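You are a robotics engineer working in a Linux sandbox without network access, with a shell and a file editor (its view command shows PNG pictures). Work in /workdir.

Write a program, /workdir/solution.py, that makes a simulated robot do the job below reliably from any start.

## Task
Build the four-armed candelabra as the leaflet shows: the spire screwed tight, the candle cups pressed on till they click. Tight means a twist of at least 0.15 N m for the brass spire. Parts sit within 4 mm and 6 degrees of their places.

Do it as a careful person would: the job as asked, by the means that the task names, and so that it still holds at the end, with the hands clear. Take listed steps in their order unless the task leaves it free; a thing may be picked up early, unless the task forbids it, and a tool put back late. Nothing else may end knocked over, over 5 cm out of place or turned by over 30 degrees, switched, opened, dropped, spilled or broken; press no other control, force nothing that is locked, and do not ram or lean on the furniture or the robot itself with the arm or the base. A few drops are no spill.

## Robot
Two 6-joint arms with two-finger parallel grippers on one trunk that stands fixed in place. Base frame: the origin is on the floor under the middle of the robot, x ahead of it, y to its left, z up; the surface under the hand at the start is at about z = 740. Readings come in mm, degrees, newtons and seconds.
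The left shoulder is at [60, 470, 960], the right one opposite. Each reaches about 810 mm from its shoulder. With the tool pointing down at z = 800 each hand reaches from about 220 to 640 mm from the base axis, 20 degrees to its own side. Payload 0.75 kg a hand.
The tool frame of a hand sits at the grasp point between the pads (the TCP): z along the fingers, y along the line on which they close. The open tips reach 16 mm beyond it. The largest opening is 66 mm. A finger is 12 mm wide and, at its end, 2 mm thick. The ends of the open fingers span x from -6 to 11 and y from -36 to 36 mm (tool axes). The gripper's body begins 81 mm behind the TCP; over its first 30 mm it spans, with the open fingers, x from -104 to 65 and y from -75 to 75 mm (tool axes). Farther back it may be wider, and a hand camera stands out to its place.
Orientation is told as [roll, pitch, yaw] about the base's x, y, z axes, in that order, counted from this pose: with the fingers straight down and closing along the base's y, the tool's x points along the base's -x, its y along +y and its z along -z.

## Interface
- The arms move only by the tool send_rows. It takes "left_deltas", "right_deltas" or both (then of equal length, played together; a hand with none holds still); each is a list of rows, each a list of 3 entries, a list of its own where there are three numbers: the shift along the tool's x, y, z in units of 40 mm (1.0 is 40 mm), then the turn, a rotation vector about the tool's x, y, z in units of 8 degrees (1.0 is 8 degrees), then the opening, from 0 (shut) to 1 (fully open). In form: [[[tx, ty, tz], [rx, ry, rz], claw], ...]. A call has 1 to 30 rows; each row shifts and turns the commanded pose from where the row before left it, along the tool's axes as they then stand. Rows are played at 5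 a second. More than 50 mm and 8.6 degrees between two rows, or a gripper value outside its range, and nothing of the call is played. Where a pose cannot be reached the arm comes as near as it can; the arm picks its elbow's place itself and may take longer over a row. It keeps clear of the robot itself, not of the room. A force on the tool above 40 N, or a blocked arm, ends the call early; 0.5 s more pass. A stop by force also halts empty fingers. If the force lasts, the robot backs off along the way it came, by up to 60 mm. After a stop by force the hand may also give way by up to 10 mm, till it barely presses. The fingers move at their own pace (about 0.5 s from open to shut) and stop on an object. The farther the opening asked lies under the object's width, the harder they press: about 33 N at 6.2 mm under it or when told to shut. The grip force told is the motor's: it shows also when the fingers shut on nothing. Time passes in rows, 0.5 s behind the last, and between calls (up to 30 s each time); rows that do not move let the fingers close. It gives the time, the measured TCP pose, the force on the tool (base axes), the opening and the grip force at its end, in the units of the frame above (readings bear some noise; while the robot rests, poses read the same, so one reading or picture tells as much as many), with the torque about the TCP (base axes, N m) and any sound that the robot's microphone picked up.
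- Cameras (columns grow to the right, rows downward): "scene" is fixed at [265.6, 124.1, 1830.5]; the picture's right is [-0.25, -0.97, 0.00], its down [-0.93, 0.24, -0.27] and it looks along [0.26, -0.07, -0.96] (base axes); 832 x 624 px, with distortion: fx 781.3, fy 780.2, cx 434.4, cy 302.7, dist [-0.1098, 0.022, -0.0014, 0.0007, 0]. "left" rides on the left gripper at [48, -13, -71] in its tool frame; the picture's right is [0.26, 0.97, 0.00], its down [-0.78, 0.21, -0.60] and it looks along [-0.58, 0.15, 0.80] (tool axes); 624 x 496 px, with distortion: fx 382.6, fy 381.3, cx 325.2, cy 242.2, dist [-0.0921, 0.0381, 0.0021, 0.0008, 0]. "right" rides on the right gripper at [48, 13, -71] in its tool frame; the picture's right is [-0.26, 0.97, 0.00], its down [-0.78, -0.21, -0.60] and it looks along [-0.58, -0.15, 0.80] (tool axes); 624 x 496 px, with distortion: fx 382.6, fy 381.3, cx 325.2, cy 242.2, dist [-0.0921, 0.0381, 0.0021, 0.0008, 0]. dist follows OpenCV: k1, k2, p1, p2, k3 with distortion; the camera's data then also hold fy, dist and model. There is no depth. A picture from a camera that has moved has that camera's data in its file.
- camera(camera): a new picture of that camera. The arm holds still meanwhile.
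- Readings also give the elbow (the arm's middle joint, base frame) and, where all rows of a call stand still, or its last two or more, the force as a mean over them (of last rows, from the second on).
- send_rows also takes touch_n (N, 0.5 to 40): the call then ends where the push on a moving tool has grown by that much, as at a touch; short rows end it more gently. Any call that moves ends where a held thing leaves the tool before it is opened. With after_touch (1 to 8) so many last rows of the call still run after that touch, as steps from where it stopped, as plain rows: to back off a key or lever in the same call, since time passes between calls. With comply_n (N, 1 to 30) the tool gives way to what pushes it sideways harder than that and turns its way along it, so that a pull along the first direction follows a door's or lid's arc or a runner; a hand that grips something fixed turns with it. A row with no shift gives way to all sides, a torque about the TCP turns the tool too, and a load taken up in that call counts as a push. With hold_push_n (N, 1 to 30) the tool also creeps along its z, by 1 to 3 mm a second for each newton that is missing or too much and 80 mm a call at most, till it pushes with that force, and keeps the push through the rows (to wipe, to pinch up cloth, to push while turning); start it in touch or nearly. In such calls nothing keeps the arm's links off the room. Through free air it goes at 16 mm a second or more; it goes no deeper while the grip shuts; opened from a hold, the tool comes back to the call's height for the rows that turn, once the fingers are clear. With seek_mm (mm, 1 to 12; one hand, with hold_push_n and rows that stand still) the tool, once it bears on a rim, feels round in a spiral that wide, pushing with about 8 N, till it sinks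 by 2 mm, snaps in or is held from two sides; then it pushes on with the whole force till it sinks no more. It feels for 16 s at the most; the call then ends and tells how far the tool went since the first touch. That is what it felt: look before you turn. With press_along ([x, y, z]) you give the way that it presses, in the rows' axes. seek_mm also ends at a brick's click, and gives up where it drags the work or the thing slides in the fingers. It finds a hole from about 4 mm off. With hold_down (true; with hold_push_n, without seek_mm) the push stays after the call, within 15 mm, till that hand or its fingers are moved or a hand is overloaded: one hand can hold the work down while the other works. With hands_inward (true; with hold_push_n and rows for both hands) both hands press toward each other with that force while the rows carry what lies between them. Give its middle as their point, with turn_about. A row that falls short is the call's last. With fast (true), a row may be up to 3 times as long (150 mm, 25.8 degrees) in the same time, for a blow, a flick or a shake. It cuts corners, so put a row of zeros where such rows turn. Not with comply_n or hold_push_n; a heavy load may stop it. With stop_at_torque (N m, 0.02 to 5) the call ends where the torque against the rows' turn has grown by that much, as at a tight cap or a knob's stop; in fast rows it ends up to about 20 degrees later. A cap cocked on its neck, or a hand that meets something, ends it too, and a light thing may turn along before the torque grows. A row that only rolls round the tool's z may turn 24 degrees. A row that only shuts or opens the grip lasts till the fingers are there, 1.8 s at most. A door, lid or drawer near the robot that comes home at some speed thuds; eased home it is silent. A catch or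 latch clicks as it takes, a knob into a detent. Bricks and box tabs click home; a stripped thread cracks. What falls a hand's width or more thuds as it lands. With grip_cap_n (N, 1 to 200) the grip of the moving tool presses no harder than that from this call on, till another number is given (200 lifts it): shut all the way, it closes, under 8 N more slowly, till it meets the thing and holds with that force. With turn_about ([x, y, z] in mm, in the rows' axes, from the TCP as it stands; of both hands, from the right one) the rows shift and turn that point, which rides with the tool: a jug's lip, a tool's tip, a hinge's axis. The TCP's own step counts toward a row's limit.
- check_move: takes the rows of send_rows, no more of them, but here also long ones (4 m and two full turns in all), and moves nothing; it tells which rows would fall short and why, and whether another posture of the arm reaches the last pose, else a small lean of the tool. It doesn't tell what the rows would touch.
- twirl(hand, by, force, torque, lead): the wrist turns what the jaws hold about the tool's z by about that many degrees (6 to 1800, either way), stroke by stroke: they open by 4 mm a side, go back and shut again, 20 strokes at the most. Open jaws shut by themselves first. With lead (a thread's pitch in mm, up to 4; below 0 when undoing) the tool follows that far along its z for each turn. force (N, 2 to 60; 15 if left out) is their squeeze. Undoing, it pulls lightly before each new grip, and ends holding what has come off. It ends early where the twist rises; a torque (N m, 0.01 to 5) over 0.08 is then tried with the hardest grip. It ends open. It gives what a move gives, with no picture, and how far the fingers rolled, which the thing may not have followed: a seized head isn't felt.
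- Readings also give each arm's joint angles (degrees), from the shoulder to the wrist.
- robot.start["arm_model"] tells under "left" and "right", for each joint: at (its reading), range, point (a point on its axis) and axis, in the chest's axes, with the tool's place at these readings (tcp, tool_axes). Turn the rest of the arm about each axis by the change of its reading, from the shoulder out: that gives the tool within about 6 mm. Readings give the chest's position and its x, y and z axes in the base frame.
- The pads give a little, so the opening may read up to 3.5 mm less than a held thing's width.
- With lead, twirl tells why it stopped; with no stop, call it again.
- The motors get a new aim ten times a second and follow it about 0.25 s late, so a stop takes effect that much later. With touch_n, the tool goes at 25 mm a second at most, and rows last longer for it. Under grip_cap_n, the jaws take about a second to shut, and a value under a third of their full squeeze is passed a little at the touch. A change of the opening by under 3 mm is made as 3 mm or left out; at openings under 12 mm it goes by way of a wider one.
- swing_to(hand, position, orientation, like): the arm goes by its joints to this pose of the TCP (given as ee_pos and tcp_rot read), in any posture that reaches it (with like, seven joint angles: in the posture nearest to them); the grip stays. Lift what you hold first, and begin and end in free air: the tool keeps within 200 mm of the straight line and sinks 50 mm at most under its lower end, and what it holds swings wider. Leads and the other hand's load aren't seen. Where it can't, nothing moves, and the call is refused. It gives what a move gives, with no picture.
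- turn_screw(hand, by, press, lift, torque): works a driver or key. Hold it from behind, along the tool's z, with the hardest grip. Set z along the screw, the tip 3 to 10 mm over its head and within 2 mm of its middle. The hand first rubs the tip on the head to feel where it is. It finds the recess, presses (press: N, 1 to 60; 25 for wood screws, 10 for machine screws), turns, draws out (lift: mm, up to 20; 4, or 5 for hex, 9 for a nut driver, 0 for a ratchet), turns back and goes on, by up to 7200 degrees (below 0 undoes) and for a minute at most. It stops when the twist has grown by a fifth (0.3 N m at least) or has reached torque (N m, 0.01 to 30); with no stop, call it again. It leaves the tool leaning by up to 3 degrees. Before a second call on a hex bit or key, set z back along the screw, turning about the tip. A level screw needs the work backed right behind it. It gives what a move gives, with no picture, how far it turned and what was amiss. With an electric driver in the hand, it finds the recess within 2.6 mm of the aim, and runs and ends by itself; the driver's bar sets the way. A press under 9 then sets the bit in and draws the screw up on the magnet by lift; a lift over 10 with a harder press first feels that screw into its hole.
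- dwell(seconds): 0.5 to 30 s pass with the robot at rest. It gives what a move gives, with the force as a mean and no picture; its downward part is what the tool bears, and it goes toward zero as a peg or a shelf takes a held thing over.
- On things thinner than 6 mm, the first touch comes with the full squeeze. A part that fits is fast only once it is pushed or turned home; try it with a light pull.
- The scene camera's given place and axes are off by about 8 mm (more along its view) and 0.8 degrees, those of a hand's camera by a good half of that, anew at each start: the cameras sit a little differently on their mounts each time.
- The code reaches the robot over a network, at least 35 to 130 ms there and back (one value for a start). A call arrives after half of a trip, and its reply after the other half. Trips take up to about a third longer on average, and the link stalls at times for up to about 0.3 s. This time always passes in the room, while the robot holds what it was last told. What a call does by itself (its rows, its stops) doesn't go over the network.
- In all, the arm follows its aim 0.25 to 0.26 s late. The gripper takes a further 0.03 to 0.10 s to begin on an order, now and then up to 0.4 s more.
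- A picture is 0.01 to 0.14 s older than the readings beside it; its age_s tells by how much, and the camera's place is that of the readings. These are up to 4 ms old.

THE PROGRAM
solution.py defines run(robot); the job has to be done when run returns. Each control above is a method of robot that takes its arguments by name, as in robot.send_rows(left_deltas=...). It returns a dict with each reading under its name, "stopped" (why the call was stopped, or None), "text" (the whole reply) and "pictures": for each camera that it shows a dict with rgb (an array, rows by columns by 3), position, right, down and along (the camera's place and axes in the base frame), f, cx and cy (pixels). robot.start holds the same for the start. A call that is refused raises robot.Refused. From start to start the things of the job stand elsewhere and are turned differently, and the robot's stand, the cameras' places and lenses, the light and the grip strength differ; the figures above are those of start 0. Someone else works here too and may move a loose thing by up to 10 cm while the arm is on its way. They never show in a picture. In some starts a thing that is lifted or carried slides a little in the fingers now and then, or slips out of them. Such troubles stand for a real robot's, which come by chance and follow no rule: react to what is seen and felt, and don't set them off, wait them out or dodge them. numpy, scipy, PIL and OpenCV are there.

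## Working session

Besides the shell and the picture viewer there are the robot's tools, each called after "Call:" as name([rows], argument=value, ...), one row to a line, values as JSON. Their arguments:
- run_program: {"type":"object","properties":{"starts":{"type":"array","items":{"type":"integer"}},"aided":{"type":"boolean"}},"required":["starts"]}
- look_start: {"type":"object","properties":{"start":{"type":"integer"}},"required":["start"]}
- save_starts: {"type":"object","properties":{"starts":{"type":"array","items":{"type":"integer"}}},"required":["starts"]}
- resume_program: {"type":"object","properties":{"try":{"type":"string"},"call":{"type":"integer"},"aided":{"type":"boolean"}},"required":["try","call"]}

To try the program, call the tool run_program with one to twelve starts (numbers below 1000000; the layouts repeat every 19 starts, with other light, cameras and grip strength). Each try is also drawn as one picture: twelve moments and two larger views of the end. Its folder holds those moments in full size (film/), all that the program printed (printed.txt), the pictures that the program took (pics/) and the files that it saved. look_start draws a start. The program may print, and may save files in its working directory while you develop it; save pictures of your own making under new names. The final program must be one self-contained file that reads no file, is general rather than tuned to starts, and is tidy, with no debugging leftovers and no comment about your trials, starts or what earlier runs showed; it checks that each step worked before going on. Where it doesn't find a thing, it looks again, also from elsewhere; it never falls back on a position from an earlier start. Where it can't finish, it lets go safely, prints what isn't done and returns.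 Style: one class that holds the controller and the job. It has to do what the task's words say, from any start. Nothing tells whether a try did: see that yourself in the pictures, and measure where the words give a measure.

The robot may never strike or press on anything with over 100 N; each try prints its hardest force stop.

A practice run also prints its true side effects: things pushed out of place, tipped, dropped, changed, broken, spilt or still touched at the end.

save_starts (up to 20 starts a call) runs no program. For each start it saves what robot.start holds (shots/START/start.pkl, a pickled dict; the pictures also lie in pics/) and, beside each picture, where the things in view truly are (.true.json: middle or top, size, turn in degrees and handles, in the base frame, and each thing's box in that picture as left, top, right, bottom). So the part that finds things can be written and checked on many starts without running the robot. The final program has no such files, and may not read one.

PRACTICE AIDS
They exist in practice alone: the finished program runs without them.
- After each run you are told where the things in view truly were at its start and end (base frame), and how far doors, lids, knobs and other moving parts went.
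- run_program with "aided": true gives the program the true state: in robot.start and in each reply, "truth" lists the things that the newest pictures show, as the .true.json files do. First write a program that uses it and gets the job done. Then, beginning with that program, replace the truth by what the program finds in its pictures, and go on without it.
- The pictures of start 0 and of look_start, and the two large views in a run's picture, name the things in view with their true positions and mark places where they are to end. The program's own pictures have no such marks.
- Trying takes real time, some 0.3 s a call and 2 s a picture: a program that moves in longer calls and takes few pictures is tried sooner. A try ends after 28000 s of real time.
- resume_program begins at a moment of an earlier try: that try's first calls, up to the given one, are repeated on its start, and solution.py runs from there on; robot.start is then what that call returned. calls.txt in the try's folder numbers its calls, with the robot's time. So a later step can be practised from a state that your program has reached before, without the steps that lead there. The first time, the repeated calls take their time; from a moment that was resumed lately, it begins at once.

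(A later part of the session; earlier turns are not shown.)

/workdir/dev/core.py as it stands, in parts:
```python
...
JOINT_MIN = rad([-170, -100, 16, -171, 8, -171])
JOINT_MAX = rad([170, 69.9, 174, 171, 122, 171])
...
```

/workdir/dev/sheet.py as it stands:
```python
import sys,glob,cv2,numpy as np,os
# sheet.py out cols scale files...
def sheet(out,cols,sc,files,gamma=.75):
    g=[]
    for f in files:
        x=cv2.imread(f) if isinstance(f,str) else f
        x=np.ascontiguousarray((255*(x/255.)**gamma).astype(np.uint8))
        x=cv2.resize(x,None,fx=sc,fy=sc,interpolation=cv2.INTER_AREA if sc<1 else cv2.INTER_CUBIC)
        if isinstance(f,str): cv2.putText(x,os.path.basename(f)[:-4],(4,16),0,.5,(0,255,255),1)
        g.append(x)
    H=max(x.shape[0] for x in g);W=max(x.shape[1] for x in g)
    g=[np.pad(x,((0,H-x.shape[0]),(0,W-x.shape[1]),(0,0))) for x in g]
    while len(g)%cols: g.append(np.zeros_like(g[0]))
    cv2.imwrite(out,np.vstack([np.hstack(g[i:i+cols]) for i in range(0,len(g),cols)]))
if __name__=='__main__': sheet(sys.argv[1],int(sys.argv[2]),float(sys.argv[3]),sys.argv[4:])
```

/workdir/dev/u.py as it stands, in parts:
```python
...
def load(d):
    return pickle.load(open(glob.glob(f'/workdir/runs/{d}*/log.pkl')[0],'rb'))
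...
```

Call:
run_program(starts=[75,83,77,78,82,84,89,93,87,86])

```text
start 75: the program ran to its end; ended at 1808 s after 1035 calls; force stops 0; side effects: none; picture: runs/037_start75/film.png
truly, at the start (base frame, mm): candelabra foot middle [438.0, -92.0, 845.0], turned -153.0 degrees; baluster stem middle [594.0, 323.0, 773.0], turned 6.0 degrees; four-way hub middle [659.0, 219.0, 770.0], turned 176.0 degrees; copper knop middle [558.0, 96.0, 769.0], turned -15.0 degrees; scroll arm middle [487.0, 345.0, 748.0], turned -166.0 degrees; drip pan middle [451.0, -244.0, 765.0], turned -90.0 degrees; scroll arm middle [445.0, 47.0, 760.0], turned 137.0 degrees; drip pan middle [451.0, -334.0, 765.0], turned -90.0 degrees; scroll arm middle [483.0, 171.0, 794.0], turned 180.0 degrees; drip pan middle [536.0, -244.0, 765.0], turned -90.0 degrees; scroll arm middle [574.0, 198.0, 760.0], turned 106.0 degrees; drip pan middle [536.0, -334.0, 765.0], turned -90.0 degrees; brass spire middle [596.0, 33.0, 763.0], turned -140.0 degrees; candle cup middle [601.0, -170.0, 765.0], turned -47.0 degrees; candle cup middle [669.0, -213.0, 753.0], turned 65.0 degrees; candle cup middle [663.0, -314.0, 759.0], turned 15.0 degrees
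truly, at the end (base frame, mm): candelabra foot middle [322.0, 7.0, 833.0], turned 179.0 degrees; baluster stem middle [323.0, 7.0, 807.0], turned -36.0 degrees; four-way hub middle [322.0, 7.0, 860.0], turned 88.0 degrees; copper knop middle [322.0, 6.0, 897.0], turned -95.0 degrees; scroll arm middle [256.0, 9.0, 875.0], turned 178.0 degrees; drip pan middle [221.0, 10.0, 893.0], turned -120.0 degrees; scroll arm middle [324.0, 73.0, 875.0], turned 88.0 degrees; drip pan middle [319.0, -95.0, 893.0], turned -101.0 degrees; scroll arm middle [320.0, -59.0, 875.0], turned -92.0 degrees; drip pan middle [326.0, 109.0, 893.0], turned -133.0 degrees; scroll arm middle [388.0, 5.0, 875.0], turned -2.0 degrees; drip pan middle [424.0, 4.0, 893.0], turned -160.0 degrees; brass spire middle [322.0, 7.0, 943.0], turned -112.0 degrees; candle cup middle [326.0, 108.0, 917.0], turned -133.0 degrees; candle cup middle [319.0, -95.0, 917.0], turned -67.0 degrees; candle cup middle [220.0, 10.0, 917.0], turned -76.0 degrees
The candelabra is built.

start 83: the program ran to its end; ended at 1849 s after 1048 calls; force stops 0; side effects: none; picture: runs/037_start83/film.png
truly, at the start (base frame, mm): candelabra foot middle [507.0, -108.0, 845.0], turned 171.0 degrees; baluster stem middle [441.0, 325.0, 773.0], turned -162.0 degrees; four-way hub middle [606.0, 181.0, 772.0], turned -45.0 degrees; copper knop middle [540.0, 77.0, 769.0], turned -91.0 degrees; scroll arm middle [507.0, 269.0, 781.0], turned 79.0 degrees; drip pan middle [451.0, -244.0, 765.0], turned -90.0 degrees; scroll arm middle [614.0, 312.0, 757.0], turned 72.0 degrees; drip pan middle [451.0, -334.0, 765.0], turned -90.0 degrees; scroll arm middle [483.0, 54.0, 760.0], turned 160.0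 degrees; drip pan middle [536.0, -244.0, 765.0], turned -90.0 degrees; scroll arm middle [402.0, 128.0, 755.0], turned -12.0 degrees; drip pan middle [536.0, -334.0, 765.0], turned -90.0 degrees; brass spire middle [613.0, -97.0, 763.0], turned 74.0 degrees; candle cup middle [613.0, 21.0, 765.0], turned 146.0 degrees; candle cup middle [596.0, -311.0, 765.0], turned 114.0 degrees; candle cup middle [573.0, -428.0, 758.0], turned -104.0 degrees
truly, at the end (base frame, mm): candelabra foot middle [325.0, 6.0, 833.0], turned 173.0 degrees; baluster stem middle [326.0, 6.0, 807.0], turned 162.0 degrees; four-way hub middle [325.0, 6.0, 860.0], turned -99.0 degrees; copper knop middle [325.0, 6.0, 897.0], turned -57.0 degrees; scroll arm middle [260.0, 16.0, 875.0], turned 171.0 degrees; drip pan middle [225.0, 22.0, 893.0], turned -123.0 degrees; scroll arm middle [391.0, -4.0, 875.0], turned -9.0 degrees; drip pan middle [309.0, -94.0, 893.0], turned -100.0 degrees; scroll arm middle [315.0, -59.0, 875.0], turned -99.0 degrees; drip pan middle [340.0, 107.0, 893.0], turned -149.0 degrees; scroll arm middle [335.0, 71.0, 875.0], turned 81.0 degrees; drip pan middle [425.0, -10.0, 893.0], turned -138.0 degrees; brass spire middle [325.0, 6.0, 943.0], turned -156.0 degrees; candle cup middle [310.0, -95.0, 917.0], turned 60.0 degrees; candle cup middle [426.0, -10.0, 917.0], turned 7.0 degrees; candle cup middle [224.0, 21.0, 917.0], turned -71.0 degrees
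The candelabra is built.

start 77: the program ran to its end; ended at 1881 s after 1068 calls; force stops 0; side effects: none; picture: runs/037_start77/film.png
truly, at the start (base frame, mm): candelabra foot middle [490.0, 21.0, 845.0], turned 89.0 degrees; baluster stem middle [617.0, 425.0, 760.0], turned -170.0 degrees; four-way hub middle [609.0, 244.0, 772.0], turned -46.0 degrees; copper knop middle [567.0, -93.0, 769.0], turned 164.0 degrees; scroll arm middle [439.0, 373.0, 754.0], turned -31.0 degrees; drip pan middle [446.0, -178.0, 765.0], turned -91.0 degrees; scroll arm middle [434.0, 222.0, 760.0], turned -124.0 degrees; drip pan middle [445.0, -268.0, 765.0], turned -91.0 degrees; scroll arm middle [444.0, 149.0, 760.0], turned -162.0 degrees; drip pan middle [531.0, -180.0, 765.0], turned -91.0 degrees; scroll arm middle [485.0, 186.0, 794.0], turned 179.0 degrees; drip pan middle [529.0, -270.0, 765.0], turned -91.0 degrees; brass spire middle [614.0, -28.0, 763.0], turned -16.0 degrees; candle cup middle [602.0, -210.0, 765.0], turned 123.0 degrees; candle cup middle [630.0, 54.0, 765.0], turned -156.0 degrees; candle cup middle [423.0, -119.0, 765.0], turned -36.0 degrees
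truly, at the end (base frame, mm): candelabra foot middle [330.0, 14.0, 833.0], turned 88.0 degrees; baluster stem middle [331.0, 14.0, 807.0], turned -36.0 degrees; four-way hub middle [330.0, 14.0, 860.0], turned -92.0 degrees; copper knop middle [331.0, 14.0, 897.0], turned -67.0 degrees; scroll arm middle [333.0, 80.0, 875.0], turned 88.0 degrees; drip pan middle [229.0, 17.0, 893.0], turned 156.0 degrees; scroll arm middle [264.0, 16.0, 875.0], turned 178.0 degrees; drip pan middle [328.0, -87.0, 893.0], turned 177.0 degrees; scroll arm middle [397.0, 12.0, 875.0], turned -2.0 degrees; drip pan middle [334.0, 116.0, 893.0], turned -142.0 degrees; scroll arm middle [329.0, -52.0, 875.0], turned -92.0 degrees; drip pan middle [433.0, 12.0, 893.0], turned 49.0 degrees; brass spire middle [330.0, 14.0, 943.0], turned 172.0 degrees; candle cup middle [433.0, 11.0, 917.0], turned -91.0 degrees; candle cup middle [334.0, 117.0, 917.0], turned 98.0 degrees; candle cup middle [328.0, -88.0, 917.0], turned -81.0 degrees
The candelabra is built.

start 78: the program ran to its end; ended at 1765 s after 998 calls; force stops 0; side effects: none; picture: runs/037_start78/film.png
truly, at the start (base frame, mm): candelabra foot middle [520.0, -41.0, 845.0], turned -79.0 degrees; baluster stem middle [633.0, 353.0, 785.0], turned -41.0 degrees; four-way hub middle [464.0, 363.0, 771.0], turned 174.0 degrees; copper knop middle [552.0, 150.0, 769.0], turned -176.0 degrees; scroll arm middle [402.0, 159.0, 757.0], turned 98.0 degrees; drip pan middle [454.0, -194.0, 765.0], turned -89.0 degrees; scroll arm middle [628.0, 219.0, 758.0], turned 153.0 degrees; drip pan middle [456.0, -284.0, 765.0], turned -89.0 degrees; scroll arm middle [480.0, 221.0, 794.0], turned -179.0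 degrees; drip pan middle [539.0, -193.0, 765.0], turned -89.0 degrees; scroll arm middle [508.0, 92.0, 760.0], turned 113.0 degrees; drip pan middle [541.0, -283.0, 765.0], turned -89.0 degrees; brass spire middle [558.0, 104.0, 762.0], turned 127.0 degrees; candle cup middle [630.0, -39.0, 765.0], turned 122.0 degrees; candle cup middle [641.0, 36.0, 765.0], turned 156.0 degrees; candle cup middle [595.0, -332.0, 765.0], turned 53.0 degrees
truly, at the end (base frame, mm): candelabra foot middle [321.0, 4.0, 833.0], turned -94.0 degrees; baluster stem middle [320.0, 4.0, 807.0], turned -97.0 degrees; four-way hub middle [321.0, 4.0, 860.0], turned 85.0 degrees; copper knop middle [321.0, 4.0, 897.0], turned 151.0 degrees; scroll arm middle [255.0, 10.0, 875.0], turned 175.0 degrees; drip pan middle [220.0, 12.0, 893.0], turned -83.0 degrees; scroll arm middle [387.0, -1.0, 875.0], turned -5.0 degrees; drip pan middle [313.0, -96.0, 893.0], turned -173.0 degrees; scroll arm middle [315.0, -62.0, 875.0], turned -95.0 degrees; drip pan middle [329.0, 106.0, 893.0], turned -133.0 degrees; scroll arm middle [326.0, 70.0, 875.0], turned 85.0 degrees; drip pan middle [422.0, -4.0, 893.0], turned 18.0 degrees; brass spire middle [321.0, 4.0, 943.0], turned 67.0 degrees; candle cup middle [329.0, 105.0, 917.0], turned -11.0 degrees; candle cup middle [423.0, -4.0, 917.0], turned 53.0 degrees; candle cup middle [218.0, 12.0, 917.0], turned -112.0 degrees
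The candelabra is built.

start 82: the program ran to its end; ended at 1654 s after 963 calls; force stops 0; side effects: none; picture: runs/037_start82/film.png
truly, at the start (base frame, mm): candelabra foot middle [424.0, 62.0, 845.0], turned 153.0 degrees; baluster stem middle [515.0, 433.0, 758.0], turned 178.0 degrees; four-way hub middle [606.0, 231.0, 772.0], turned -45.0 degrees; copper knop middle [546.0, -13.0, 769.0], turned 136.0 degrees; scroll arm middle [439.0, 333.0, 760.0], turned 172.0 degrees; drip pan middle [451.0, -194.0, 765.0], turned -90.0 degrees; scroll arm middle [483.0, 271.0, 794.0], turned 180.0 degrees; drip pan middle [451.0, -284.0, 765.0], turned -90.0 degrees; scroll arm middle [454.0, 193.0, 760.0], turned 165.0 degrees; drip pan middle [536.0, -194.0, 765.0], turned -90.0 degrees; scroll arm middle [630.0, 330.0, 756.0], turned 93.0 degrees; drip pan middle [536.0, -284.0, 765.0], turned -90.0 degrees; brass spire middle [627.0, 38.0, 763.0], turned 166.0 degrees; candle cup middle [624.0, -26.0, 765.0], turned 53.0 degrees; candle cup middle [616.0, -204.0, 771.0], turned -90.0 degrees; candle cup middle [687.0, -287.0, 753.0], turned -31.0 degrees
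truly, at the end (base frame, mm): candelabra foot middle [329.0, 14.0, 833.0], turned 179.0 degrees; baluster stem middle [329.0, 13.0, 807.0], turned -56.0 degrees; four-way hub middle [328.0, 14.0, 860.0], turned -89.0 degrees; copper knop middle [328.0, 14.0, 897.0], turned -142.0 degrees; scroll arm middle [327.0, 80.0, 875.0], turned 91.0 degrees; drip pan middle [227.0, 13.0, 893.0], turned -167.0 degrees; scroll arm middle [330.0, -52.0, 875.0], turned -89.0 degrees; drip pan middle [330.0, -87.0, 893.0], turned -151.0 degrees; scroll arm middle [262.0, 13.0, 875.0], turned -179.0 degrees; drip pan middle [327.0, 115.0, 893.0], turned 19.0 degrees; scroll arm middle [395.0, 15.0, 875.0], turned 1.0 degrees; drip pan middle [430.0, 16.0, 893.0], turned 64.0 degrees; brass spire middle [329.0, 14.0, 943.0], turned -28.0 degrees; candle cup middle [331.0, -88.0, 917.0], turned 38.0 degrees; candle cup middle [430.0, 15.0, 917.0], turned -68.0 degrees; candle cup middle [327.0, 115.0, 917.0], turned -163.0 degrees
The candelabra is built.

start 84: the program ran to its end; ended at 1159 s after 489 calls; force stops 0; side effects: cd spire on the floor; picture: runs/037_start84/film.png
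truly, at the start (base frame, mm): candelabra foot middle [408.0, -19.0, 845.0], turned -49.0 degrees; baluster stem middle [658.0, 351.0, 773.0], turned -27.0 degrees; four-way hub middle [562.0, 349.0, 772.0], turned 97.0 degrees; copper knop middle [641.0, 31.0, 769.0], turned -146.0 degrees; scroll arm middle [471.0, 404.0, 748.0], turned -50.0 degrees; drip pan middle [448.0, -192.0, 765.0], turned -89.0 degrees; scroll arm middle [473.0, 273.0, 794.0], turned -179.0 degrees; drip pan middle [449.0, -282.0, 765.0], turned -89.0 degrees; scroll arm middle [355.0, 276.0, 748.0], turned 52.0 degrees; drip pan middle [533.0, -191.0, 765.0], turned -89.0 degrees; scroll arm middle [439.0, 235.0, 760.0], turned -58.0 degrees; drip pan middle [534.0, -281.0, 765.0], turned -89.0 degrees; brass spire middle [575.0, 27.0, 762.0], turned 20.0 degrees; candle cup middle [590.0, -206.0, 764.0], turned -80.0 degrees; candle cup middle [559.0, -112.0, 765.0], turned -84.0 degrees; candle cup middle [447.0, -384.0, 753.0], turned -65.0 degrees
truly, at the end (base frame, mm): candelabra foot middle [323.0, 6.0, 833.0], turned -89.0 degrees; baluster stem middle [323.0, 5.0, 807.0], turned -79.0 degrees; four-way hub middle [323.0, 6.0, 860.0], turned -90.0 degrees; copper knop middle [323.0, 5.0, 897.0], turned 144.0 degrees; scroll arm middle [471.0, 404.0, 748.0], turned -50.0 degrees; drip pan middle [448.0, -192.0, 765.0], turned -89.0 degrees; scroll arm middle [473.0, 273.0, 794.0], turned -179.0 degrees; drip pan middle [449.0, -282.0, 765.0], turned -89.0 degrees; scroll arm middle [355.0, 276.0, 748.0], turned 52.0 degrees; drip pan middle [533.0, -191.0, 765.0], turned -89.0 degrees; scroll arm middle [439.0, 235.0, 760.0], turned -58.0 degrees; drip pan middle [534.0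, -281.0, 765.0], turned -89.0 degrees; candle cup middle [590.0, -206.0, 764.0], turned -80.0 degrees; candle cup middle [559.0, -112.0, 765.0], turned -84.0 degrees; candle cup middle [447.0, -384.0, 753.0], turned -65.0 degrees; candle cup middle [690.0, -413.0, 753.0], turned 164.0 degrees
Not done: 1 x spire not built in; 4 x arm not built in; 4 x pan not built in; 4 x cup not built in

start 89: the program ran to its end; ended at 1756 s after 1037 calls; force stops 0; side effects: none; picture: runs/037_start89/film.png
truly, at the start (base frame, mm): candelabra foot middle [426.0, -46.0, 845.0], turned -112.0 degrees; baluster stem middle [565.0, 339.0, 785.0], turned 152.0 degrees; four-way hub middle [608.0, 228.0, 772.0], turned -47.0 degrees; copper knop middle [598.0, 129.0, 769.0], turned 48.0 degrees; scroll arm middle [462.0, 280.0, 760.0], turned 123.0 degrees; drip pan middle [440.0, -192.0, 765.0], turned -92.0 degrees; scroll arm middle [505.0, 87.0, 760.0], turned 153.0 degrees; drip pan middle [438.0, -282.0, 765.0], turned -92.0 degrees; scroll arm middle [485.0, 222.0, 794.0], turned 178.0 degrees; drip pan middle [525.0, -195.0, 765.0], turned -92.0 degrees; scroll arm middle [366.0, 202.0, 748.0], turned 74.0 degrees; drip pan middle [523.0, -285.0, 765.0], turned -92.0 degrees; brass spire middle [543.0, -126.0, 762.0], turned -69.0 degrees; candle cup middle [594.0, 27.0, 765.0], turned -89.0 degrees; candle cup middle [657.0, 25.0, 759.0], turned 55.0 degrees; candle cup middle [439.0, -384.0, 753.0], turned -121.0 degrees
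truly, at the end (base frame, mm): candelabra foot middle [322.0, 18.0, 833.0], turned -94.0 degrees; baluster stem middle [322.0, 18.0, 807.0], turned -31.0 degrees; four-way hub middle [321.0, 18.0, 860.0], turned -92.0 degrees; copper knop middle [322.0, 18.0, 897.0], turned -86.0 degrees; scroll arm middle [324.0, 84.0, 875.0], turned 88.0 degrees; drip pan middle [220.0, 22.0, 893.0], turned -92.0 degrees; scroll arm middle [387.0, 15.0, 875.0], turned -2.0 degrees; drip pan middle [317.0, -84.0, 893.0], turned -174.0 degrees; scroll arm middle [318.0, -48.0, 875.0], turned -93.0 degrees; drip pan middle [326.0, 119.0, 893.0], turned -143.0 degrees; scroll arm middle [255.0, 21.0, 875.0], turned 178.0 degrees; drip pan middle [422.0, 13.0, 893.0], turned 16.0 degrees; brass spire middle [322.0, 18.0, 943.0], turned -132.0 degrees; candle cup middle [326.0, 120.0, 917.0], turned 38.0 degrees; candle cup middle [317.0, -84.0, 917.0], turned 36.0 degrees; candle cup middle [219.0, 22.0, 917.0], turned -38.0 degrees
The candelabra is built.

start 93: the program ran to its end; ended at 2273 s after 1411 calls; force stops 0; side effects: none; picture: runs/037_start93/film.png
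truly, at the start (base frame, mm): candelabra foot middle [382.0, -43.0, 842.0], turned -139.0 degrees; baluster stem middle [488.0, 105.0, 785.0], turned 108.0 degrees; four-way hub middle [629.0, 318.0, 772.0], turned 92.0 degrees; copper knop middle [604.0, 25.0, 769.0], turned 129.0 degrees; scroll arm middle [479.0, 336.0, 757.0], turned -122.0 degrees; drip pan middle [441.0, -205.0, 765.0], turned -91.0 degrees; scroll arm middle [562.0, 295.0, 760.0], turned 98.0 degrees; drip pan middle [440.0, -295.0, 765.0], turned -91.0 degrees; scroll arm middle [431.0, 213.0, 759.0], turned 31.0 degrees; drip pan middle [526.0, -206.0, 765.0], turned -91.0 degrees; scroll arm middle [478.0, 160.0, 794.0], turned 179.0 degrees; drip pan middle [525.0, -295.0, 765.0], turned -91.0 degrees; brass spire middle [577.0, 181.0, 762.0], turned 60.0 degrees; candle cup middle [595.0, -85.0, 765.0], turned -72.0 degrees; candle cup middle [549.0, -1.0, 765.0], turned 95.0 degrees; candle cup middle [658.0, -303.0, 757.0], turned -9.0 degrees
truly, at the end (base frame, mm): candelabra foot middle [327.0, 16.0, 833.0], turned 177.0 degrees; baluster stem middle [328.0, 16.0, 807.0], turned 149.0 degrees; four-way hub middle [328.0, 16.0, 860.0], turned -5.0 degrees; copper knop middle [328.0, 16.0, 897.0], turned 60.0 degrees; scroll arm middle [262.0, 21.0, 875.0], turned 175.0 degrees; drip pan middle [429.0, 8.0, 893.0], turned 153.0 degrees; scroll arm middle [393.0, 11.0, 875.0], turned -5.0 degrees; drip pan middle [226.0, 25.0, 893.0], turned -105.0 degrees; scroll arm middle [333.0, 82.0, 875.0], turned 85.0 degrees; drip pan middle [319.0, -85.0, 893.0], turned -64.0 degrees; scroll arm middle [322.0, -50.0, 875.0], turned -95.0 degrees; drip pan middle [337.0, 117.0, 893.0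], turned -146.0 degrees; brass spire middle [327.0, 16.0, 943.0], turned 38.0 degrees; candle cup middle [319.0, -85.0, 917.0], turned -48.0 degrees; candle cup middle [336.0, 117.0, 917.0], turned -112.0 degrees; candle cup middle [429.0, 8.0, 917.0], turned -77.0 degrees
The candelabra is built.

start 87: the program ran to its end; ended at 2251 s after 1202 calls; force stops 0; side effects: none; picture: runs/037_start87/film.png
truly, at the start (base frame, mm): candelabra foot middle [452.0, -170.0, 845.0], turned -95.0 degrees; baluster stem middle [744.0, 316.0, 758.0], turned -109.0 degrees; four-way hub middle [606.0, 131.0, 772.0], turned -45.0 degrees; copper knop middle [565.0, -107.0, 769.0], turned -31.0 degrees; scroll arm middle [515.0, 299.0, 748.0], turned -145.0 degrees; drip pan middle [451.0, -294.0, 765.0], turned -90.0 degrees; scroll arm middle [448.0, 149.0, 760.0], turned 95.0 degrees; drip pan middle [451.0, -384.0, 765.0], turned -90.0 degrees; scroll arm middle [539.0, -49.0, 760.0], turned 143.0 degrees; drip pan middle [536.0, -294.0, 765.0], turned -90.0 degrees; scroll arm middle [450.0, 60.0, 760.0], turned -156.0 degrees; drip pan middle [536.0, -384.0, 765.0], turned -90.0 degrees; brass spire middle [667.0, -57.0, 752.0], turned 27.0 degrees; candle cup middle [643.0, -72.0, 764.0], turned 141.0 degrees; candle cup middle [690.0, -92.0, 752.0], turned 103.0 degrees; candle cup middle [616.0, -364.0, 771.0], turned -90.0 degrees
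truly, at the end (base frame, mm): candelabra foot middle [322.0, 2.0, 833.0], turned -97.0 degrees; baluster stem middle [322.0, 2.0, 807.0], turned 105.0 degrees; four-way hub middle [322.0, 2.0, 860.0], turned 174.0 degrees; copper knop middle [322.0, 2.0, 897.0], turned -10.0 degrees; scroll arm middle [329.0, 68.0, 875.0], turned 84.0 degrees; drip pan middle [221.0, 12.0, 893.0], turned 136.0 degrees; scroll arm middle [257.0, 8.0, 875.0], turned 174.0 degrees; drip pan middle [312.0, -99.0, 893.0], turned 164.0 degrees; scroll arm middle [316.0, -64.0, 875.0], turned -96.0 degrees; drip pan middle [332.0, 103.0, 893.0], turned 25.0 degrees; scroll arm middle [388.0, -5.0, 875.0], turned -6.0 degrees; drip pan middle [424.0, -8.0, 893.0], turned -167.0 degrees; brass spire middle [322.0, 2.0, 943.0], turned -91.0 degrees; candle cup middle [332.0, 103.0, 917.0], turned 152.0 degrees; candle cup middle [312.0, -100.0, 917.0], turned 139.0 degrees; candle cup middle [424.0, -8.0, 917.0], turned 63.0 degrees
The candelabra is built.

start 86: the program ran to its end; ended at 1907 s after 1158 calls; force stops 0; side effects: none; picture: runs/037_start86/film.png
truly, at the start (base frame, mm): candelabra foot middle [388.0, -98.0, 842.0], turned -122.0 degrees; baluster stem middle [328.0, 184.0, 758.0], turned 110.0 degrees; four-way hub middle [606.0, 131.0, 772.0], turned -45.0 degrees; copper knop middle [531.0, 18.0, 769.0], turned -97.0 degrees; scroll arm middle [437.0, 300.0, 748.0], turned -106.0 degrees; drip pan middle [451.0, -294.0, 765.0], turned -90.0 degrees; scroll arm middle [483.0, 171.0, 794.0], turned 180.0 degrees; drip pan middle [451.0, -384.0, 765.0], turned -90.0 degrees; scroll arm middle [583.0, 277.0, 754.0], turned -51.0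 degrees; drip pan middle [536.0, -294.0, 765.0], turned -90.0 degrees; scroll arm middle [442.0, 108.0, 760.0], turned -97.0 degrees; drip pan middle [536.0, -384.0, 765.0], turned -90.0 degrees; brass spire middle [599.0, -173.0, 763.0], turned 176.0 degrees; candle cup middle [620.0, 29.0, 764.0], turned 85.0 degrees; candle cup middle [534.0, -67.0, 765.0], turned -120.0 degrees; candle cup middle [393.0, -238.0, 757.0], turned -131.0 degrees
truly, at the end (base frame, mm): candelabra foot middle [324.0, 11.0, 833.0], turned -93.0 degrees; baluster stem middle [324.0, 10.0, 807.0], turned 95.0 degrees; four-way hub middle [324.0, 11.0, 860.0], turned -94.0 degrees; copper knop middle [323.0, 11.0, 897.0], turned -145.0 degrees; scroll arm middle [328.0, 77.0, 875.0], turned 86.0 degrees; drip pan middle [223.0, 19.0, 893.0], turned -94.0 degrees; scroll arm middle [390.0, 6.0, 875.0], turned -4.0 degrees; drip pan middle [316.0, -90.0, 893.0], turned -103.0 degrees; scroll arm middle [258.0, 15.0, 875.0], turned 176.0 degrees; drip pan middle [331.0, 112.0, 893.0], turned -143.0 degrees; scroll arm middle [319.0, -55.0, 875.0], turned -94.0 degrees; drip pan middle [424.0, 4.0, 893.0], turned -164.0 degrees; brass spire middle [324.0, 11.0, 943.0], turned 152.0 degrees; candle cup middle [222.0, 18.0, 917.0], turned -13.0 degrees; candle cup middle [316.0, -91.0, 917.0], turned -97.0 degrees; candle cup middle [330.0, 112.0, 918.0], turned -53.0 degrees
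The candelabra is built.
```

```bash
cd /workdir; awk -F'[][]' '$2>=170' runs/037_start84/log.txt | cut -c1-220 | head -70; cd dev; python pk.py 037; cd ..; grep -H "TROUBLE\|RETAKE\|SHOVE\|FOUND\|anchor" runs/037_*/log.txt | cut -c10-170
```

```text
[170]   held knop gap 27.7 moved 0.4 sup 0.51/249 max 0.51  [-0.1  0.   0.2][-0.   0.6  0. ]
[170]   HOME [-0.1  1.4  0.4]
[170]   let go gap 27.7
[175]   work sup 0.35 0.35 n 337  [ 0.4 -0.4 -0.2][0.  0.1 0.1] slack [ 0.5 -1.5 -0. ]
[175]   SEATED knop 0.5 sup 0.44/552 fill 0.94 [ 0.  -0.7  0.5][-0.1  0.2  0. ]
[175] take spire [568.  -4. 766.] right tilt 34 at [-5.  1.  4.] w 21.7 score -5.4 rest t=540
[181]   refit spire [0.85, 0.85, 0.93] [-1.   0.2  1. ][ 0.8 -0.2 -0. ] low 2.3
[184]   gripped 23.0
[186]   held spire gap 23.0 moved 4.1 sup 0.51/185 max 0.53  [ 3.  -0.1  0.5][ 2.2  0.2 -2.6]
[186]   set down [ 328. -272.  750.] tool 35 lean 95
[189]   held spire gap 22.7 moved 1.0 sup 0.32/111 max 0.34  [-0.4  0.   0.3][ 0.1 -0.6 -0.2]
[191]   let go gap 22.3
[194] take spire [ 328. -273.  750.] right tilt 34 at [-6.  1. 34.] w 17.5 score -2.9 rest t=587
[199]   refit spire [0.71, 0.72, 0.89] [-1.1 -2.2  0.9][-1.  -0.1 -2.4] low 0.4
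[201]   refit spire [0.57, 0.55, 0.61] [ 0.1 -0.1  0.3][ 1.3  0.3 -0. ] low 1.1
[204]   gripped 18.4
[206]   held spire gap 18.4 moved 6.9 sup 0.16/165 max 0.24 SWITCH 0.24/141 [ 3.4  0.8 -4.8][1.1 2.3 5.5]
[208]   held spire gap 18.4 moved 2.0 sup 0.31/229 max 0.31  [-0.1 -0.1  1.6][ 0.1 -1.   0.1]
[208]   set down [ 335. -300.  738.] tool 41 lean 0
[210]   held spire gap 18.4 moved 1.4 sup 0.29/84 max 0.31  [ 0.1  0.  -1. ][ 0.2 -0.9  0.2]
[213]   let go gap 18.4
[215]    SOUND thud, thud
[216] take spire [ 365. -277.  741.] right tilt 19 at [-0. -0. 20.] w 22.2 score -0.6 seat t=667
[218]    anchor right [-34.8  43.4 -56.9] [ 17.    3.9   4.4 -18.9  -6.5   1.9]
[222]   refit spire [0.0, 0.0, 0.0] [0. 0. 0.][0. 0. 0.] low -0.1
[222] TROUBLE the spire is not where it was | advance fetch take take refit refit lose
[222] STOCK 1
[240] search 7 (0.75,) 5s missing {'spire': 1}
[269]    anchor right [ 1.1  1.  -6.8] [-0.   0.8 -0.4  0.1  0.2 -0.3]
[273] search 15 (0.7,) 10s missing {'spire': 1}
[289] search 22 (0.62,) 12s missing {'spire': 1}
[306] search 29 (0.55,) 13s missing {'spire': 1}
[322] search 36 () 13s missing {'spire': 1}
[322] STOCK 2
[357] search 15 (0.7,) 8s missing {'spire': 1}
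[372] search 22 (0.62,) 11s missing {'spire': 1}
[389] search 29 (0.55,) 12s missing {'spire': 1}
[406] search 36 () 15s missing {'spire': 1}
[406] STOCK 2
[439] search 15 (0.7,) 9s missing {'spire': 1}
[456] search 22 (0.62,) 13s missing {'spire': 1}
[473] search 29 (0.55,) 14s missing {'spire': 1}
[489] search 36 () 16s missing {'spire': 1}
[489] END built 4 faults ['1 x spire not built in', '4 x arm not built in', '4 x pan not built in', '4 x cup not built in'] t=1414 cpu=295
stem 11 first 11 later 0 fail 0 sights 3.4 minsup [0.16, 0.18, 0.21, 0.22, 0.23, 0.23, 0.24, 0.27, 0.28, 0.28, 0.3]
    
hub 10 first 8 later 2 fail 0 sights 3.6 minsup [0.16, 0.18, 0.18, 0.2, 0.2, 0.21, 0.23, 0.23, 0.24, 0.28]
     77:118(1) 87:186(2)
knop 10 first 10 later 0 fail 0 sights 3.3 minsup [0.2, 0.24, 0.25, 0.26, 0.26, 0.27, 0.29, 0.29, 0.29, 0.3]
    
spire 9 first 4 later 5 fail 0 sights 7.4 minsup [0.25, 0.26, 0.26, 0.27, 0.28, 0.28, 0.3, 0.3, 0.31]
     75:245(4) 77:236(1) 82:289(2) 86:256(4) 89:277(5)
arm 39 first 27 later 11 fail 1 sights 7.2 minsup [0.15, 0.17, 0.18, 0.18, 0.18, 0.18, 0.19, 0.19, 0.19, 0.19, 0.2, 0.2, 0.21, 0.21]
     77:444(4) 77:520(1) 77:612(4) 78:385(1) 83:498(4) 83:685(1) 86:492(1) 93:430(1) 93:486(5) 93:640(6!) 93:907(4) 93:1069(2)
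arm_rack 19 first 9 later 9 fail 1 sights 8.7 minsup [0.1, 0.1, 0.2, 0.23, 0.24, 0.24, 0.24, 0.25, 0.25, 0.27, 0.28, 0.29, 0.3, 0.3]
     75:517(1) 82:583(1) 86:545(2) 86:667(8!) 86:746(4) 93:586(2) 93:716(4) 93:793(4) 93:857(1) 93:993(4)
pan 36 first 34 later 2 fail 0 sights 3.3 minsup [0.23, 0.24, 0.26, 0.26, 0.27, 0.27, 0.28, 0.28, 0.28, 0.29, 0.29, 0.29, 0.3, 0.3]
     87:959(1) 93:1204(1)
cup 36 first 35 later 1 fail 0 sights 3.4 minsup [0.24, 0.25, 0.26, 0.28, 0.29, 0.3, 0.31, 0.31, 0.32, 0.32, 0.33, 0.33, 0.34, 0.34]
     78:954(2)
start75/log.txt:[141] TROUBLE the hub has shifted in the fingers | advance deliver install put_on enter enter sight sight check_slip
start75/log.txt:[475] TROUBLE the arm has shifted in the fingers | advance deliver install put_on cross_sight cross_sight sight sight check_slip
start75/log.txt:[674] RETAKE arm left 62 [ 9.  0. 17.]
start75/log.txt:[951] SHOVE cup [ 660. -196.  751.] right [   0.7 -164.    -0.1] 30
start77/log.txt:[48]    anchor left [-0.7  1.8 -4.4] [ 0.   0.4  0.2 -0.2  0.2  0.2]
start77/log.txt:[682] TROUBLE the arm is not where it was | advance fetch take take refit refit lose
start78/log.txt:[17]    anchor left [ 0.7  0.7 -6.5] [-0.1  0.2  0.8  0.  -0.3 -0.3]
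start82/log.txt:[76] TROUBLE the stem has slipped out | advance fetch lift moved
start82/log.txt:[202] TROUBLE the knop has shifted in the fingers | advance deliver install put_on enter enter sight sight check_slip
start82/log.txt:[939] TROUBLE the left arm has no free way | advance deliver install put_on travel
start83/log.txt:[354] RETAKE spire left 0 [-0. -0. 10.]
start83/log.txt:[603] RETAKE arm left 8 [69. -2. 19.]
start84/log.txt:[218]    anchor right [-34.8  43.4 -56.9] [ 17.    3.9   4.4 -18.9  -6.5   1.9]
start84/log.txt:[222] TROUBLE the spire is not where it was | advance fetch take take refit refit lose
start84/log.txt:[269]    anchor right [ 1.1  1.  -6.8] [-0.   0.8 -0.4  0.1  0.2 -0.3]
start86/log.txt:[37]    anchor right [  1.4   0.8 -10.5] [-0.   0.6  0.6  0.  -0.4 -0.3]
start86/log.txt:[652]    anchor left [-0.8 -1.6  5.9] [ 0.3 -0.5 -0.4  0.1  1.2 -0. ]
start86/log.txt:[740] TROUBLE the arm does not go on | advance deliver set_down set_down put_on
start87/log.txt:[277] SHOVE spire [683. -81. 755.] right [ -0.2 -80.   -0.3] 80
start87/log.txt:[289] TROUBLE the arm has shifted in the fingers | advance put_aside set_down set_down check_slip
start87/log.txt:[344] SHOVE spire [ 671. -132.  755.] right [ -0.2 -80.   -0.4] 53
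start87/log.txt:[356] TROUBLE the arm has shifted in the fingers | advance put_aside set_down set_down check_slip
start87/log.txt:[409] TROUBLE the spire was missed by the fingers | advance fetch free_up take take close_on close_on lose
start87/log.txt:[432] TROUBLE the cup is not where it was | advance fetch free_up take take refit refit lose
start87/log.txt:[446]    anchor right [1.8 0.6 3.6] [ 0.   0.  -0.6 -0.1 -0.   0.1]
start87/log.txt:[470] SHOVE spire [ 685. -160.  757.] right [ -0.2 -94.   -0.5] 40
start89/log.txt:[222]    anchor left [ 1.8 -1.   4.2] [-0.1 -0.2 -0.4  0.   0.1 -0. ]
start89/log.txt:[659]    anchor right [2.7 3.  1.4] [ 0.1  0.7 -1.5 -0.4  0.4  0.3]
start93/log.txt:[710] TROUBLE the arm has shifted in the fingers | advance deliver install put_on enter enter sight sight check_slip
start93/log.txt:[788] TROUBLE the arm does not go on | advance deliver set_down set_down put_on
start93/log.txt:[852] TROUBLE the arm does not go on | advance deliver set_down set_down put_on
start93/log.txt:[1119] TROUBLE the pan cannot be taken as it lies | advance fetch take take
```

```bash
cd /workdir && grep -H "CROSS" runs/037_*/log.txt | cut -c10-170 | sed 's/.log.txt//' 
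```

```text
start75:[150]   CROSS [0.8 0.  1.1] angle 27 dist [283.9 235.9]
start75:[276]   CROSS [ 0.7  0.4 -0.2] angle 72 dist [172.9 171.2]
start75:[428]   CROSS [5.2 0.2 2. ] angle 41 dist [223.9 293.6]
start75:[484]   CROSS [ 0.2 -0.1  0. ] angle 48 dist [169.4 167.9]
start75:[520]   CROSS [-0.  0. -0.] angle 37 dist [294.4 383.4]
start75:[567]   CROSS [-0.   2.   0.8] angle 31 dist [173.3 221.3]
start75:[610]   CROSS [-0.1  0.3 -0.3] angle 59 dist [292.9 385.4]
start75:[649]   CROSS [-2.1  1.1  1.7] angle 70 dist [223.2 225.8]
start75:[1012]   CROSS [-0.7 -0.4 -0.6] angle 56 dist [228.9 228.9]
start77:[411]   CROSS [ 1.2 -0.3  0.2] angle 61 dist [222.8 222.9]
start77:[448]   CROSS [-1.   0.9 -0.5] angle 30 dist [174.2 171. ]
start77:[483]   CROSS [ 0.9 -0.4  0.7] angle 70 dist [170.4 170.9]
start77:[523]   CROSS [-0.   0.1  0.1] angle 12 dist [381.  383.9]
start77:[570]   CROSS [-0.2  3.6  1.4] angle 31 dist [174.3 222.4]
start77:[615]   CROSS [-0.   0.1  0.1] angle 0 dist [293.8 293.1]
start77:[654]   CROSS [-0.1 -0.4 -0.3] angle 0 dist [381.2 382. ]
start77:[756]   CROSS [-0.3 -1.1  0.9] angle 12 dist [223.7 223.5]
start78:[388]   CROSS [0.1 0.5 0.4] angle 53 dist [224.1 290.5]
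start78:[447]   CROSS [-1.   0.8 -0.5] angle 31 dist [172.6 171.2]
start78:[489]   CROSS [ 0.6  0.3 -0.5] angle 47 dist [379.  384.6]
start78:[534]   CROSS [-0.2  2.4  0.9] angle 20 dist [224.  221.7]
start78:[606]   CROSS [-0.  -2.1 -1.5] angle 13 dist [382.6 384.1]
start78:[645]   CROSS [-0.1 -0.1  0.1] angle 0 dist [225.1 222.9]
start82:[111]   CROSS [ 0.2 -1.6 -1.3] angle 48 dist [291.3 284.9]
start82:[211]   CROSS [-2.5 -0.1  1.1] angle 23 dist [206.5 184.9]
start82:[461]   CROSS [-0.2 -0.4 -0.3] angle 42 dist [223.3 292.3]
start82:[507]   CROSS [ 0.1 -0.3  0.2] angle 25 dist [170.  173.3]
start82:[545]   CROSS [ 0.4 -0.6 -0.5] angle 46 dist [172.8 173.3]
start82:[586]   CROSS [-0.   0.2  0.1] angle 12 dist [382.5 383.2]
start82:[637]   CROSS [-0.1 -0.2  0.2] angle 0 dist [220.9 222.5]
start83:[426]   CROSS [ 0.8  0.5 -0.7] angle 59 dist [289.5 292.5]
start83:[463]   CROSS [0.3 1.9 0.8] angle 56 dist [223.9 223.5]
start83:[501]   CROSS [ 2.2 -1.8  1.1] angle 15 dist [171.9 173.8]
start83:[537]   CROSS [ 0.6 -0.3  0.5] angle 47 dist [176.4 220.1]
start83:[576]   CROSS [-0.7  0.6  0.7] angle 30 dist [170.6 172.2]
start83:[651]   CROSS [ 0.1 -0.4 -0.3] angle 12 dist [380.7 383.8]
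start83:[688]   CROSS [-0. -0.  0.] angle 12 dist [219.6 222.8]
start86:[61]   CROSS [ 0.4 -1.4 -1. ] angle 12 dist [383.1 382.5]
start86:[292]   CROSS [-0.  0.  0.] angle 86 dist [171.6 173.6]
start86:[450]   CROSS [0.9 0.1 0.3] angle 40 dist [224.1 223.2]
start86:[495]   CROSS [ 0.  -0.8  0.6] angle 23 dist [170.8 172.5]
start86:[549]   CROSS [ 0.1 -0.4  0.3] angle 0 dist [290.6 291.5]
start86:[612]   CROSS [ 0. -0. -0.] angle 0 dist [173.9 171.6]
start86:[670]   CROSS [ 0.1 -0.3 -0.2] angle 0 dist [378.9 382.6]
start86:[706]   CROSS [-0.  0.  0.] angle 1 dist [377.6 382.5]
start86:[750]   CROSS [ 0. -0.  0.] angle 0 dist [294.7 292.6]
start86:[790]   CROSS [-0.1 -0.1  0.1] angle 1 dist [383.3 382. ]
start86:[832]   CROSS [-0.8  0.4  0.6] angle 69 dist [221.6 224.2]
start87:[66]   CROSS [ 0.5  0.1 -0.4] angle 70 dist [287.8 221.8]
start87:[574]   CROSS [ 0.1 -0.1 -0.1] angle 40 dist [175.8 176. ]
start87:[722]   CROSS [-0.  0.  0.] angle 0 dist [170.6 172.5]
start87:[761]   CROSS [ 0.7 -1.8  1.5] angle 30 dist [171.  173.2]
start87:[801]   CROSS [0.1 0.2 0.2] angle 1 dist [173.3 172.6]
start87:[838]   CROSS [ 0.4 -1.5 -1.1] angle 12 dist [380.2 381.6]
start87:[885]   CROSS [ 0.1  0.1 -0.1] angle 1 dist [221.6 221.9]
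start87:[1180]   CROSS [ 0.7  0.5 -0.7] angle 1 dist [228.7 230.1]
start89:[121]   CROSS [ 0.7 -0.3 -0.6] angle 49 dist [333.6 286.4]
start89:[308]   CROSS [ 0.1 -0.1  0. ] angle 0 dist [173.4 173.3]
start89:[504]   CROSS [0.5 0.9 0.7] angle 42 dist [221.9 223.2]
start89:[549]   CROSS [ 0.5 -0.4  0.3] angle 14 dist [171.  170.9]
start89:[587]   CROSS [-0.7  0.6  0.7] angle 58 dist [171.7 170.5]
start89:[625]   CROSS [ 0.1 -0.2 -0.2] angle 0 dist [380.3 381.1]
start89:[668]   CROSS [ 0.1  0.1 -0.1] angle 1 dist [222.5 223. ]
start89:[1012]   CROSS [-0.1 -0.2 -0.2] angle 76 dist [179.1 178.7]
start93:[433]   CROSS [0.4 0.9 0.2] angle 18 dist [171.1 170.9]
start93:[489]   CROSS [ 2.  -1.6  1. ] angle 15 dist [172.3 172.5]
start93:[535]   CROSS [ 1.1 -0.5  0.9] angle 47 dist [177.  170.1]
start93:[589]   CROSS [ 2.8  0.8 -2.1] angle 70 dist [383.5 294.1]
start93:[643]   CROSS [-0.1  1.5  0.6] angle 20 dist [223.6 220.6]
start93:[685]   CROSS [0.8 4.6 0.7] angle 60 dist [224.1 220.7]
start93:[719]   CROSS [-1.8 -1.9 -1. ] angle 42 dist [380.3 290.6]
start93:[762]   CROSS [1.6 1.7 0.9] angle 55 dist [382.3 292.6]
start93:[796]   CROSS [-2.9 -3.2 -1.7] angle 29 dist [291.6 289.5]
start93:[832]   CROSS [1.9 1.2 1.5] angle 61 dist [378.8 286.6]
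start93:[862]   CROSS [ 1.5 -5.4 -3.5] angle 27 dist [295.3 366.6]
start93:[911]   CROSS [0.3 0.7 0.3] angle 28 dist [224.7 220.2]
start93:[955]   CROSS [ 0.3 -0.1 -0.2] angle 25 dist [293.1 290.9]
start93:[996]   CROSS [-0.1  0.5 -0.4] angle 58 dist [303.8 377.3]
start93:[1036]   CROSS [ 5.6  3.5 -4.9] angle 59 dist [380.6 291.5]
start93:[1073]   CROSS [ 0.4 -0.4 -0.4] angle 81 dist [220.6 170.3]
start93:[1257]   CROSS [ 0.2  0.2 -0.2] angle 47 dist [226.9 233.4]
```

```bash
cd /workdir && cat dev/calls.py dev/j1.py; cd dev; python calls.py 037_start84 r 204 222; python - <<'E'
from u import *
L=load('037_start84')
for c in L['calls']:
    if 206<=c[0]<=220: print(c[0],c[1],np.degrees(c[4]['right'][0]).round(1),np.degrees(c[4]['right'][1]).round(1),[l for l in c[3]['text'].split('\n') if not l.startswith(('left_','right_','chest','time','right joints','left joints'))])
print(np.degrees(JOINT_MIN),np.degrees(JOINT_MAX)); print(np.degrees(L['arms']['right'].errors[:6]))
E
```

```text
from u import *
L=load(sys.argv[1]); h={'l':'left','r':'right'}[sys.argv[2]]; a0,a1=int(sys.argv[3]),int(sys.argv[4])
for n,c,a,r,arms in L['calls']:
    if a0<=n<=a1:
        q,cmd=arms[h]
        print(n,c[:5],a or '',f"t{r['time_s']}",forward(h,q)[:3,3],'cmd+',forward(h,cmd)[:3,3]-forward(h,q)[:3,3],np.degrees(q-cmd),'F',np.array(r.get(h+'_mean force') or r[h+'_wrist_force']),'T',r[h+'_ft_torque'],r[h+'_finger_gap'],r['stopped'] or '')
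from u import *
L=load(sys.argv[1]); h={'l':'left','r':'right'}[sys.argv[2]]; a0,a1=int(sys.argv[3]),int(sys.argv[4])
np.set_printoptions(precision=2,suppress=True,linewidth=220)
pq=pc=None
for n,c,a,r,arms in L['calls']:
    if a0<=n<=a1:
        q,cmd=arms[h]
        if pq is not None: print(n,'dq',np.degrees(q-pq),'dcmd',np.degrees(cmd-pc),'q-cmd',np.degrees(q-cmd),'dp',(forward(h,q)-forward(h,pq))[:3,3].round(1),r[h+'_finger_gap'])
        else: print('q',np.degrees(q),'tau',gravity_torque(h,q,.09),'\nJ',(jacobian(h,q)[:3]*np.pi/180))
        pq,pc=q,cmd
a=L['arms'][h]; print(np.degrees(a.lag),np.degrees(a.usual_lag))
204 send_  t404.1 [ 327.1 -306.7  748.3] cmd+ [-1.   4.2 -0. ] [-0.9  0.   0.1 -0.3  0.2 -0. ] F [ 1.4 -4.4  8.5] T [-0.03, 0.2, 0.07] 18.4 
205 send_  t406.3 [ 325.3 -304.2  788.1] cmd+ [2.6 2.2 7.7] [-0.3  1.4 -0.  -0.1 -0.4 -0.7] F [ 5.3 -0.8 -7.9] T [0.03, -0.04, 0.1] 18.4 
207 send_  t412.3 [ 324.7 -304.   788.2] cmd+ [3.2 2.  7.6] [-0.2  1.3  0.1 -0.1 -0.4 -0.6] F [ 4.1 -0.8 -6.7] T [0.04, -0.05, 0.13] 18.4 
209 send_  t421.7 [ 378.3 -281.3  871.5] cmd+ [-38.2   1.2 -72.4] [-14.7  -9.4 -10.   21.1   6.4  -9.9] F [ 6.  -1.8 13.8] T [0.98, 1.11, -0.07] 18.4 
211 send_  t426.7 [ 375.6 -279.2  843.4] cmd+ [-29.5  -1.7 -67.4] [-13.8  -8.4  -7.1  20.7   6.9  -8.2] F [-4.9 -8.9  9.3] T [1.17, 0.42, 0.2] 18.4 
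212 send_  t433.4 [ 378.  -277.8  836.7] cmd+ [-35.3  -5.9 -73.6] [-14.8  -9.3  -7.8  22.4   7.1  -8.1] F [ 3.7 -1.1  4.3] T [0.31, 0.34, -0.1] 18.4 
213 send_  t435.0 [ 375.3 -277.2  827.5] cmd+ [-32.6  -6.6 -64.4] [-13.5  -8.1  -7.5  20.6   6.4  -7.4] F [ 3.6 -2.8  3. ] T [0.37, 0.27, -0.18] 18.4 
214 send_  t436.4 [ 402.9 -299.2  880.2] cmd+ [-24.4  24.6 -44.8] [-15.1  -3.3  -2.9  19.3   6.2  -3.2] F [-0.6 -0.7 -6. ] T [-0.05, -0.14, -0.06] 18.4 
215 send_  t438.1 [ 402.8 -297.9  881.2] cmd+ [-24.3  23.3 -45.8] [-15.1  -3.3  -3.   19.7   6.3  -3.2] F [-0.8  0.  -5.2] T [-0.11, -0.13, -0.05] 33.5 
216 send_  t440.7 [ 430.1 -303.4  927.6] cmd+ [-33.4  43.9 -53.5] [-17.2  -3.6  -4.1  19.2   6.4  -2.1] F [-10.   -3.8  -0.8] T [0.09, 0.07, 0.05] 33.5 
217 send_  t448.5 [ 431.  -302.4  928. ] cmd+ [-34.3  43.  -53.9] [-17.1  -3.5  -4.3  19.2   6.3  -2.1] F [-5.8 -1.8  0.3] T [0.08, 0.03, 0.03] 33.5 
218 swing {'hand': 'right', 'position': [396.7139836961456, -259.4560553727932, 874.1152711850146], 'orientation': [7.75433032932177, 25.31625148479667, 62.55972017143792], 'like': [34.361045024645165, 32.74008160126278, 0.0, 82.3318209956757, -4.663980325830376, 90.94115770489097, -25.453488730338712]} t450.5 [ 396.2 -259.   871.1] cmd+ [ 0.5 -0.4  3. ] [-0.   0.4  0.   0.3 -0.2 -0.2] F [1.7 1.6 2.8] T [0.03, 0.09, 0.03] 33.5 
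219 send_  t454.3 [ 329.4 -359.8  802.5] cmd+ [ 3.1 -1.4  5.7] [ 0.4  1.2 -0.3 -0.5 -0.1  0.5] F [ 6.  -0.5 -5.6] T [0.09, 0.13, 0.06] 65.9 
221 send_  t459.4 [ 367.2 -298.   800.6] cmd+ [5.7 4.3 4.9] [-0.3  0.3  0.9  0.1 -0.1 -0.4] F [-6.  -3.7  2.1] T [0.05, 0.07, 0.04] 65.9 
207 send_rows [   2.9   29.5  129.2   62.7   59.1 -154.9] [   3.1   28.2  129.1   62.8   59.6 -154.2] []
209 send_rows [ 37.7  22.2  99.6 -13.5  75.5 -37.8] [ 52.4  31.6 109.5 -34.6  69.1 -28. ] ['right hand out of reach, approached as far as the arm can: row 23 (row 23: the arm would meet the other arm; short by 8.0 mm and 2.0 degrees)']
211 send_rows [ 33.2  31.2  91.9  -3.9  83.4 -27.4] [ 47.1  39.7  99.  -24.5  76.6 -19.2] []
212 send_rows [ 32.4  32.   91.8  -2.4  82.2 -26.8] [ 47.2  41.3  99.5 -24.7  75.2 -18.6] []
213 send_rows [ 33.7  33.2  92.   -4.2  81.6 -26. ] [ 47.2  41.3  99.5 -24.7  75.2 -18.6] []
214 send_rows [ 18.7  28.9  88.8  15.   87.9 -29. ] [ 33.8  32.2  91.7  -4.3  81.7 -25.7] []
215 send_rows [ 18.7  28.9  88.7  15.4  88.1 -29. ] [ 33.8  32.2  91.7  -4.3  81.7 -25.7] ['heard: thud, thud']
216 send_rows [ 17.2  29.2  78.3  14.5  97.3 -27.6] [ 34.4  32.7  82.3  -4.7  90.9 -25.5] []
217 send_rows [ 17.3  29.2  78.   14.5  97.3 -27.5] [ 34.4  32.7  82.3  -4.7  90.9 -25.5] []
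218 swing_to [ 34.3  33.1  82.4  -4.4  90.7 -25.7] [ 34.4  32.7  82.3  -4.7  90.9 -25.5] []
219 send_rows [ -9.8  25.8 134.   62.7  60.5 -84.1] [-10.2  24.6 134.3  63.1  60.6 -84.6] []
[-170. -100.   16. -171.    8. -171.] [170.   69.9 174.  171.  122.  171. ]
[-1.5 -0.1  0.   2.7  2.3 -1.8]
```

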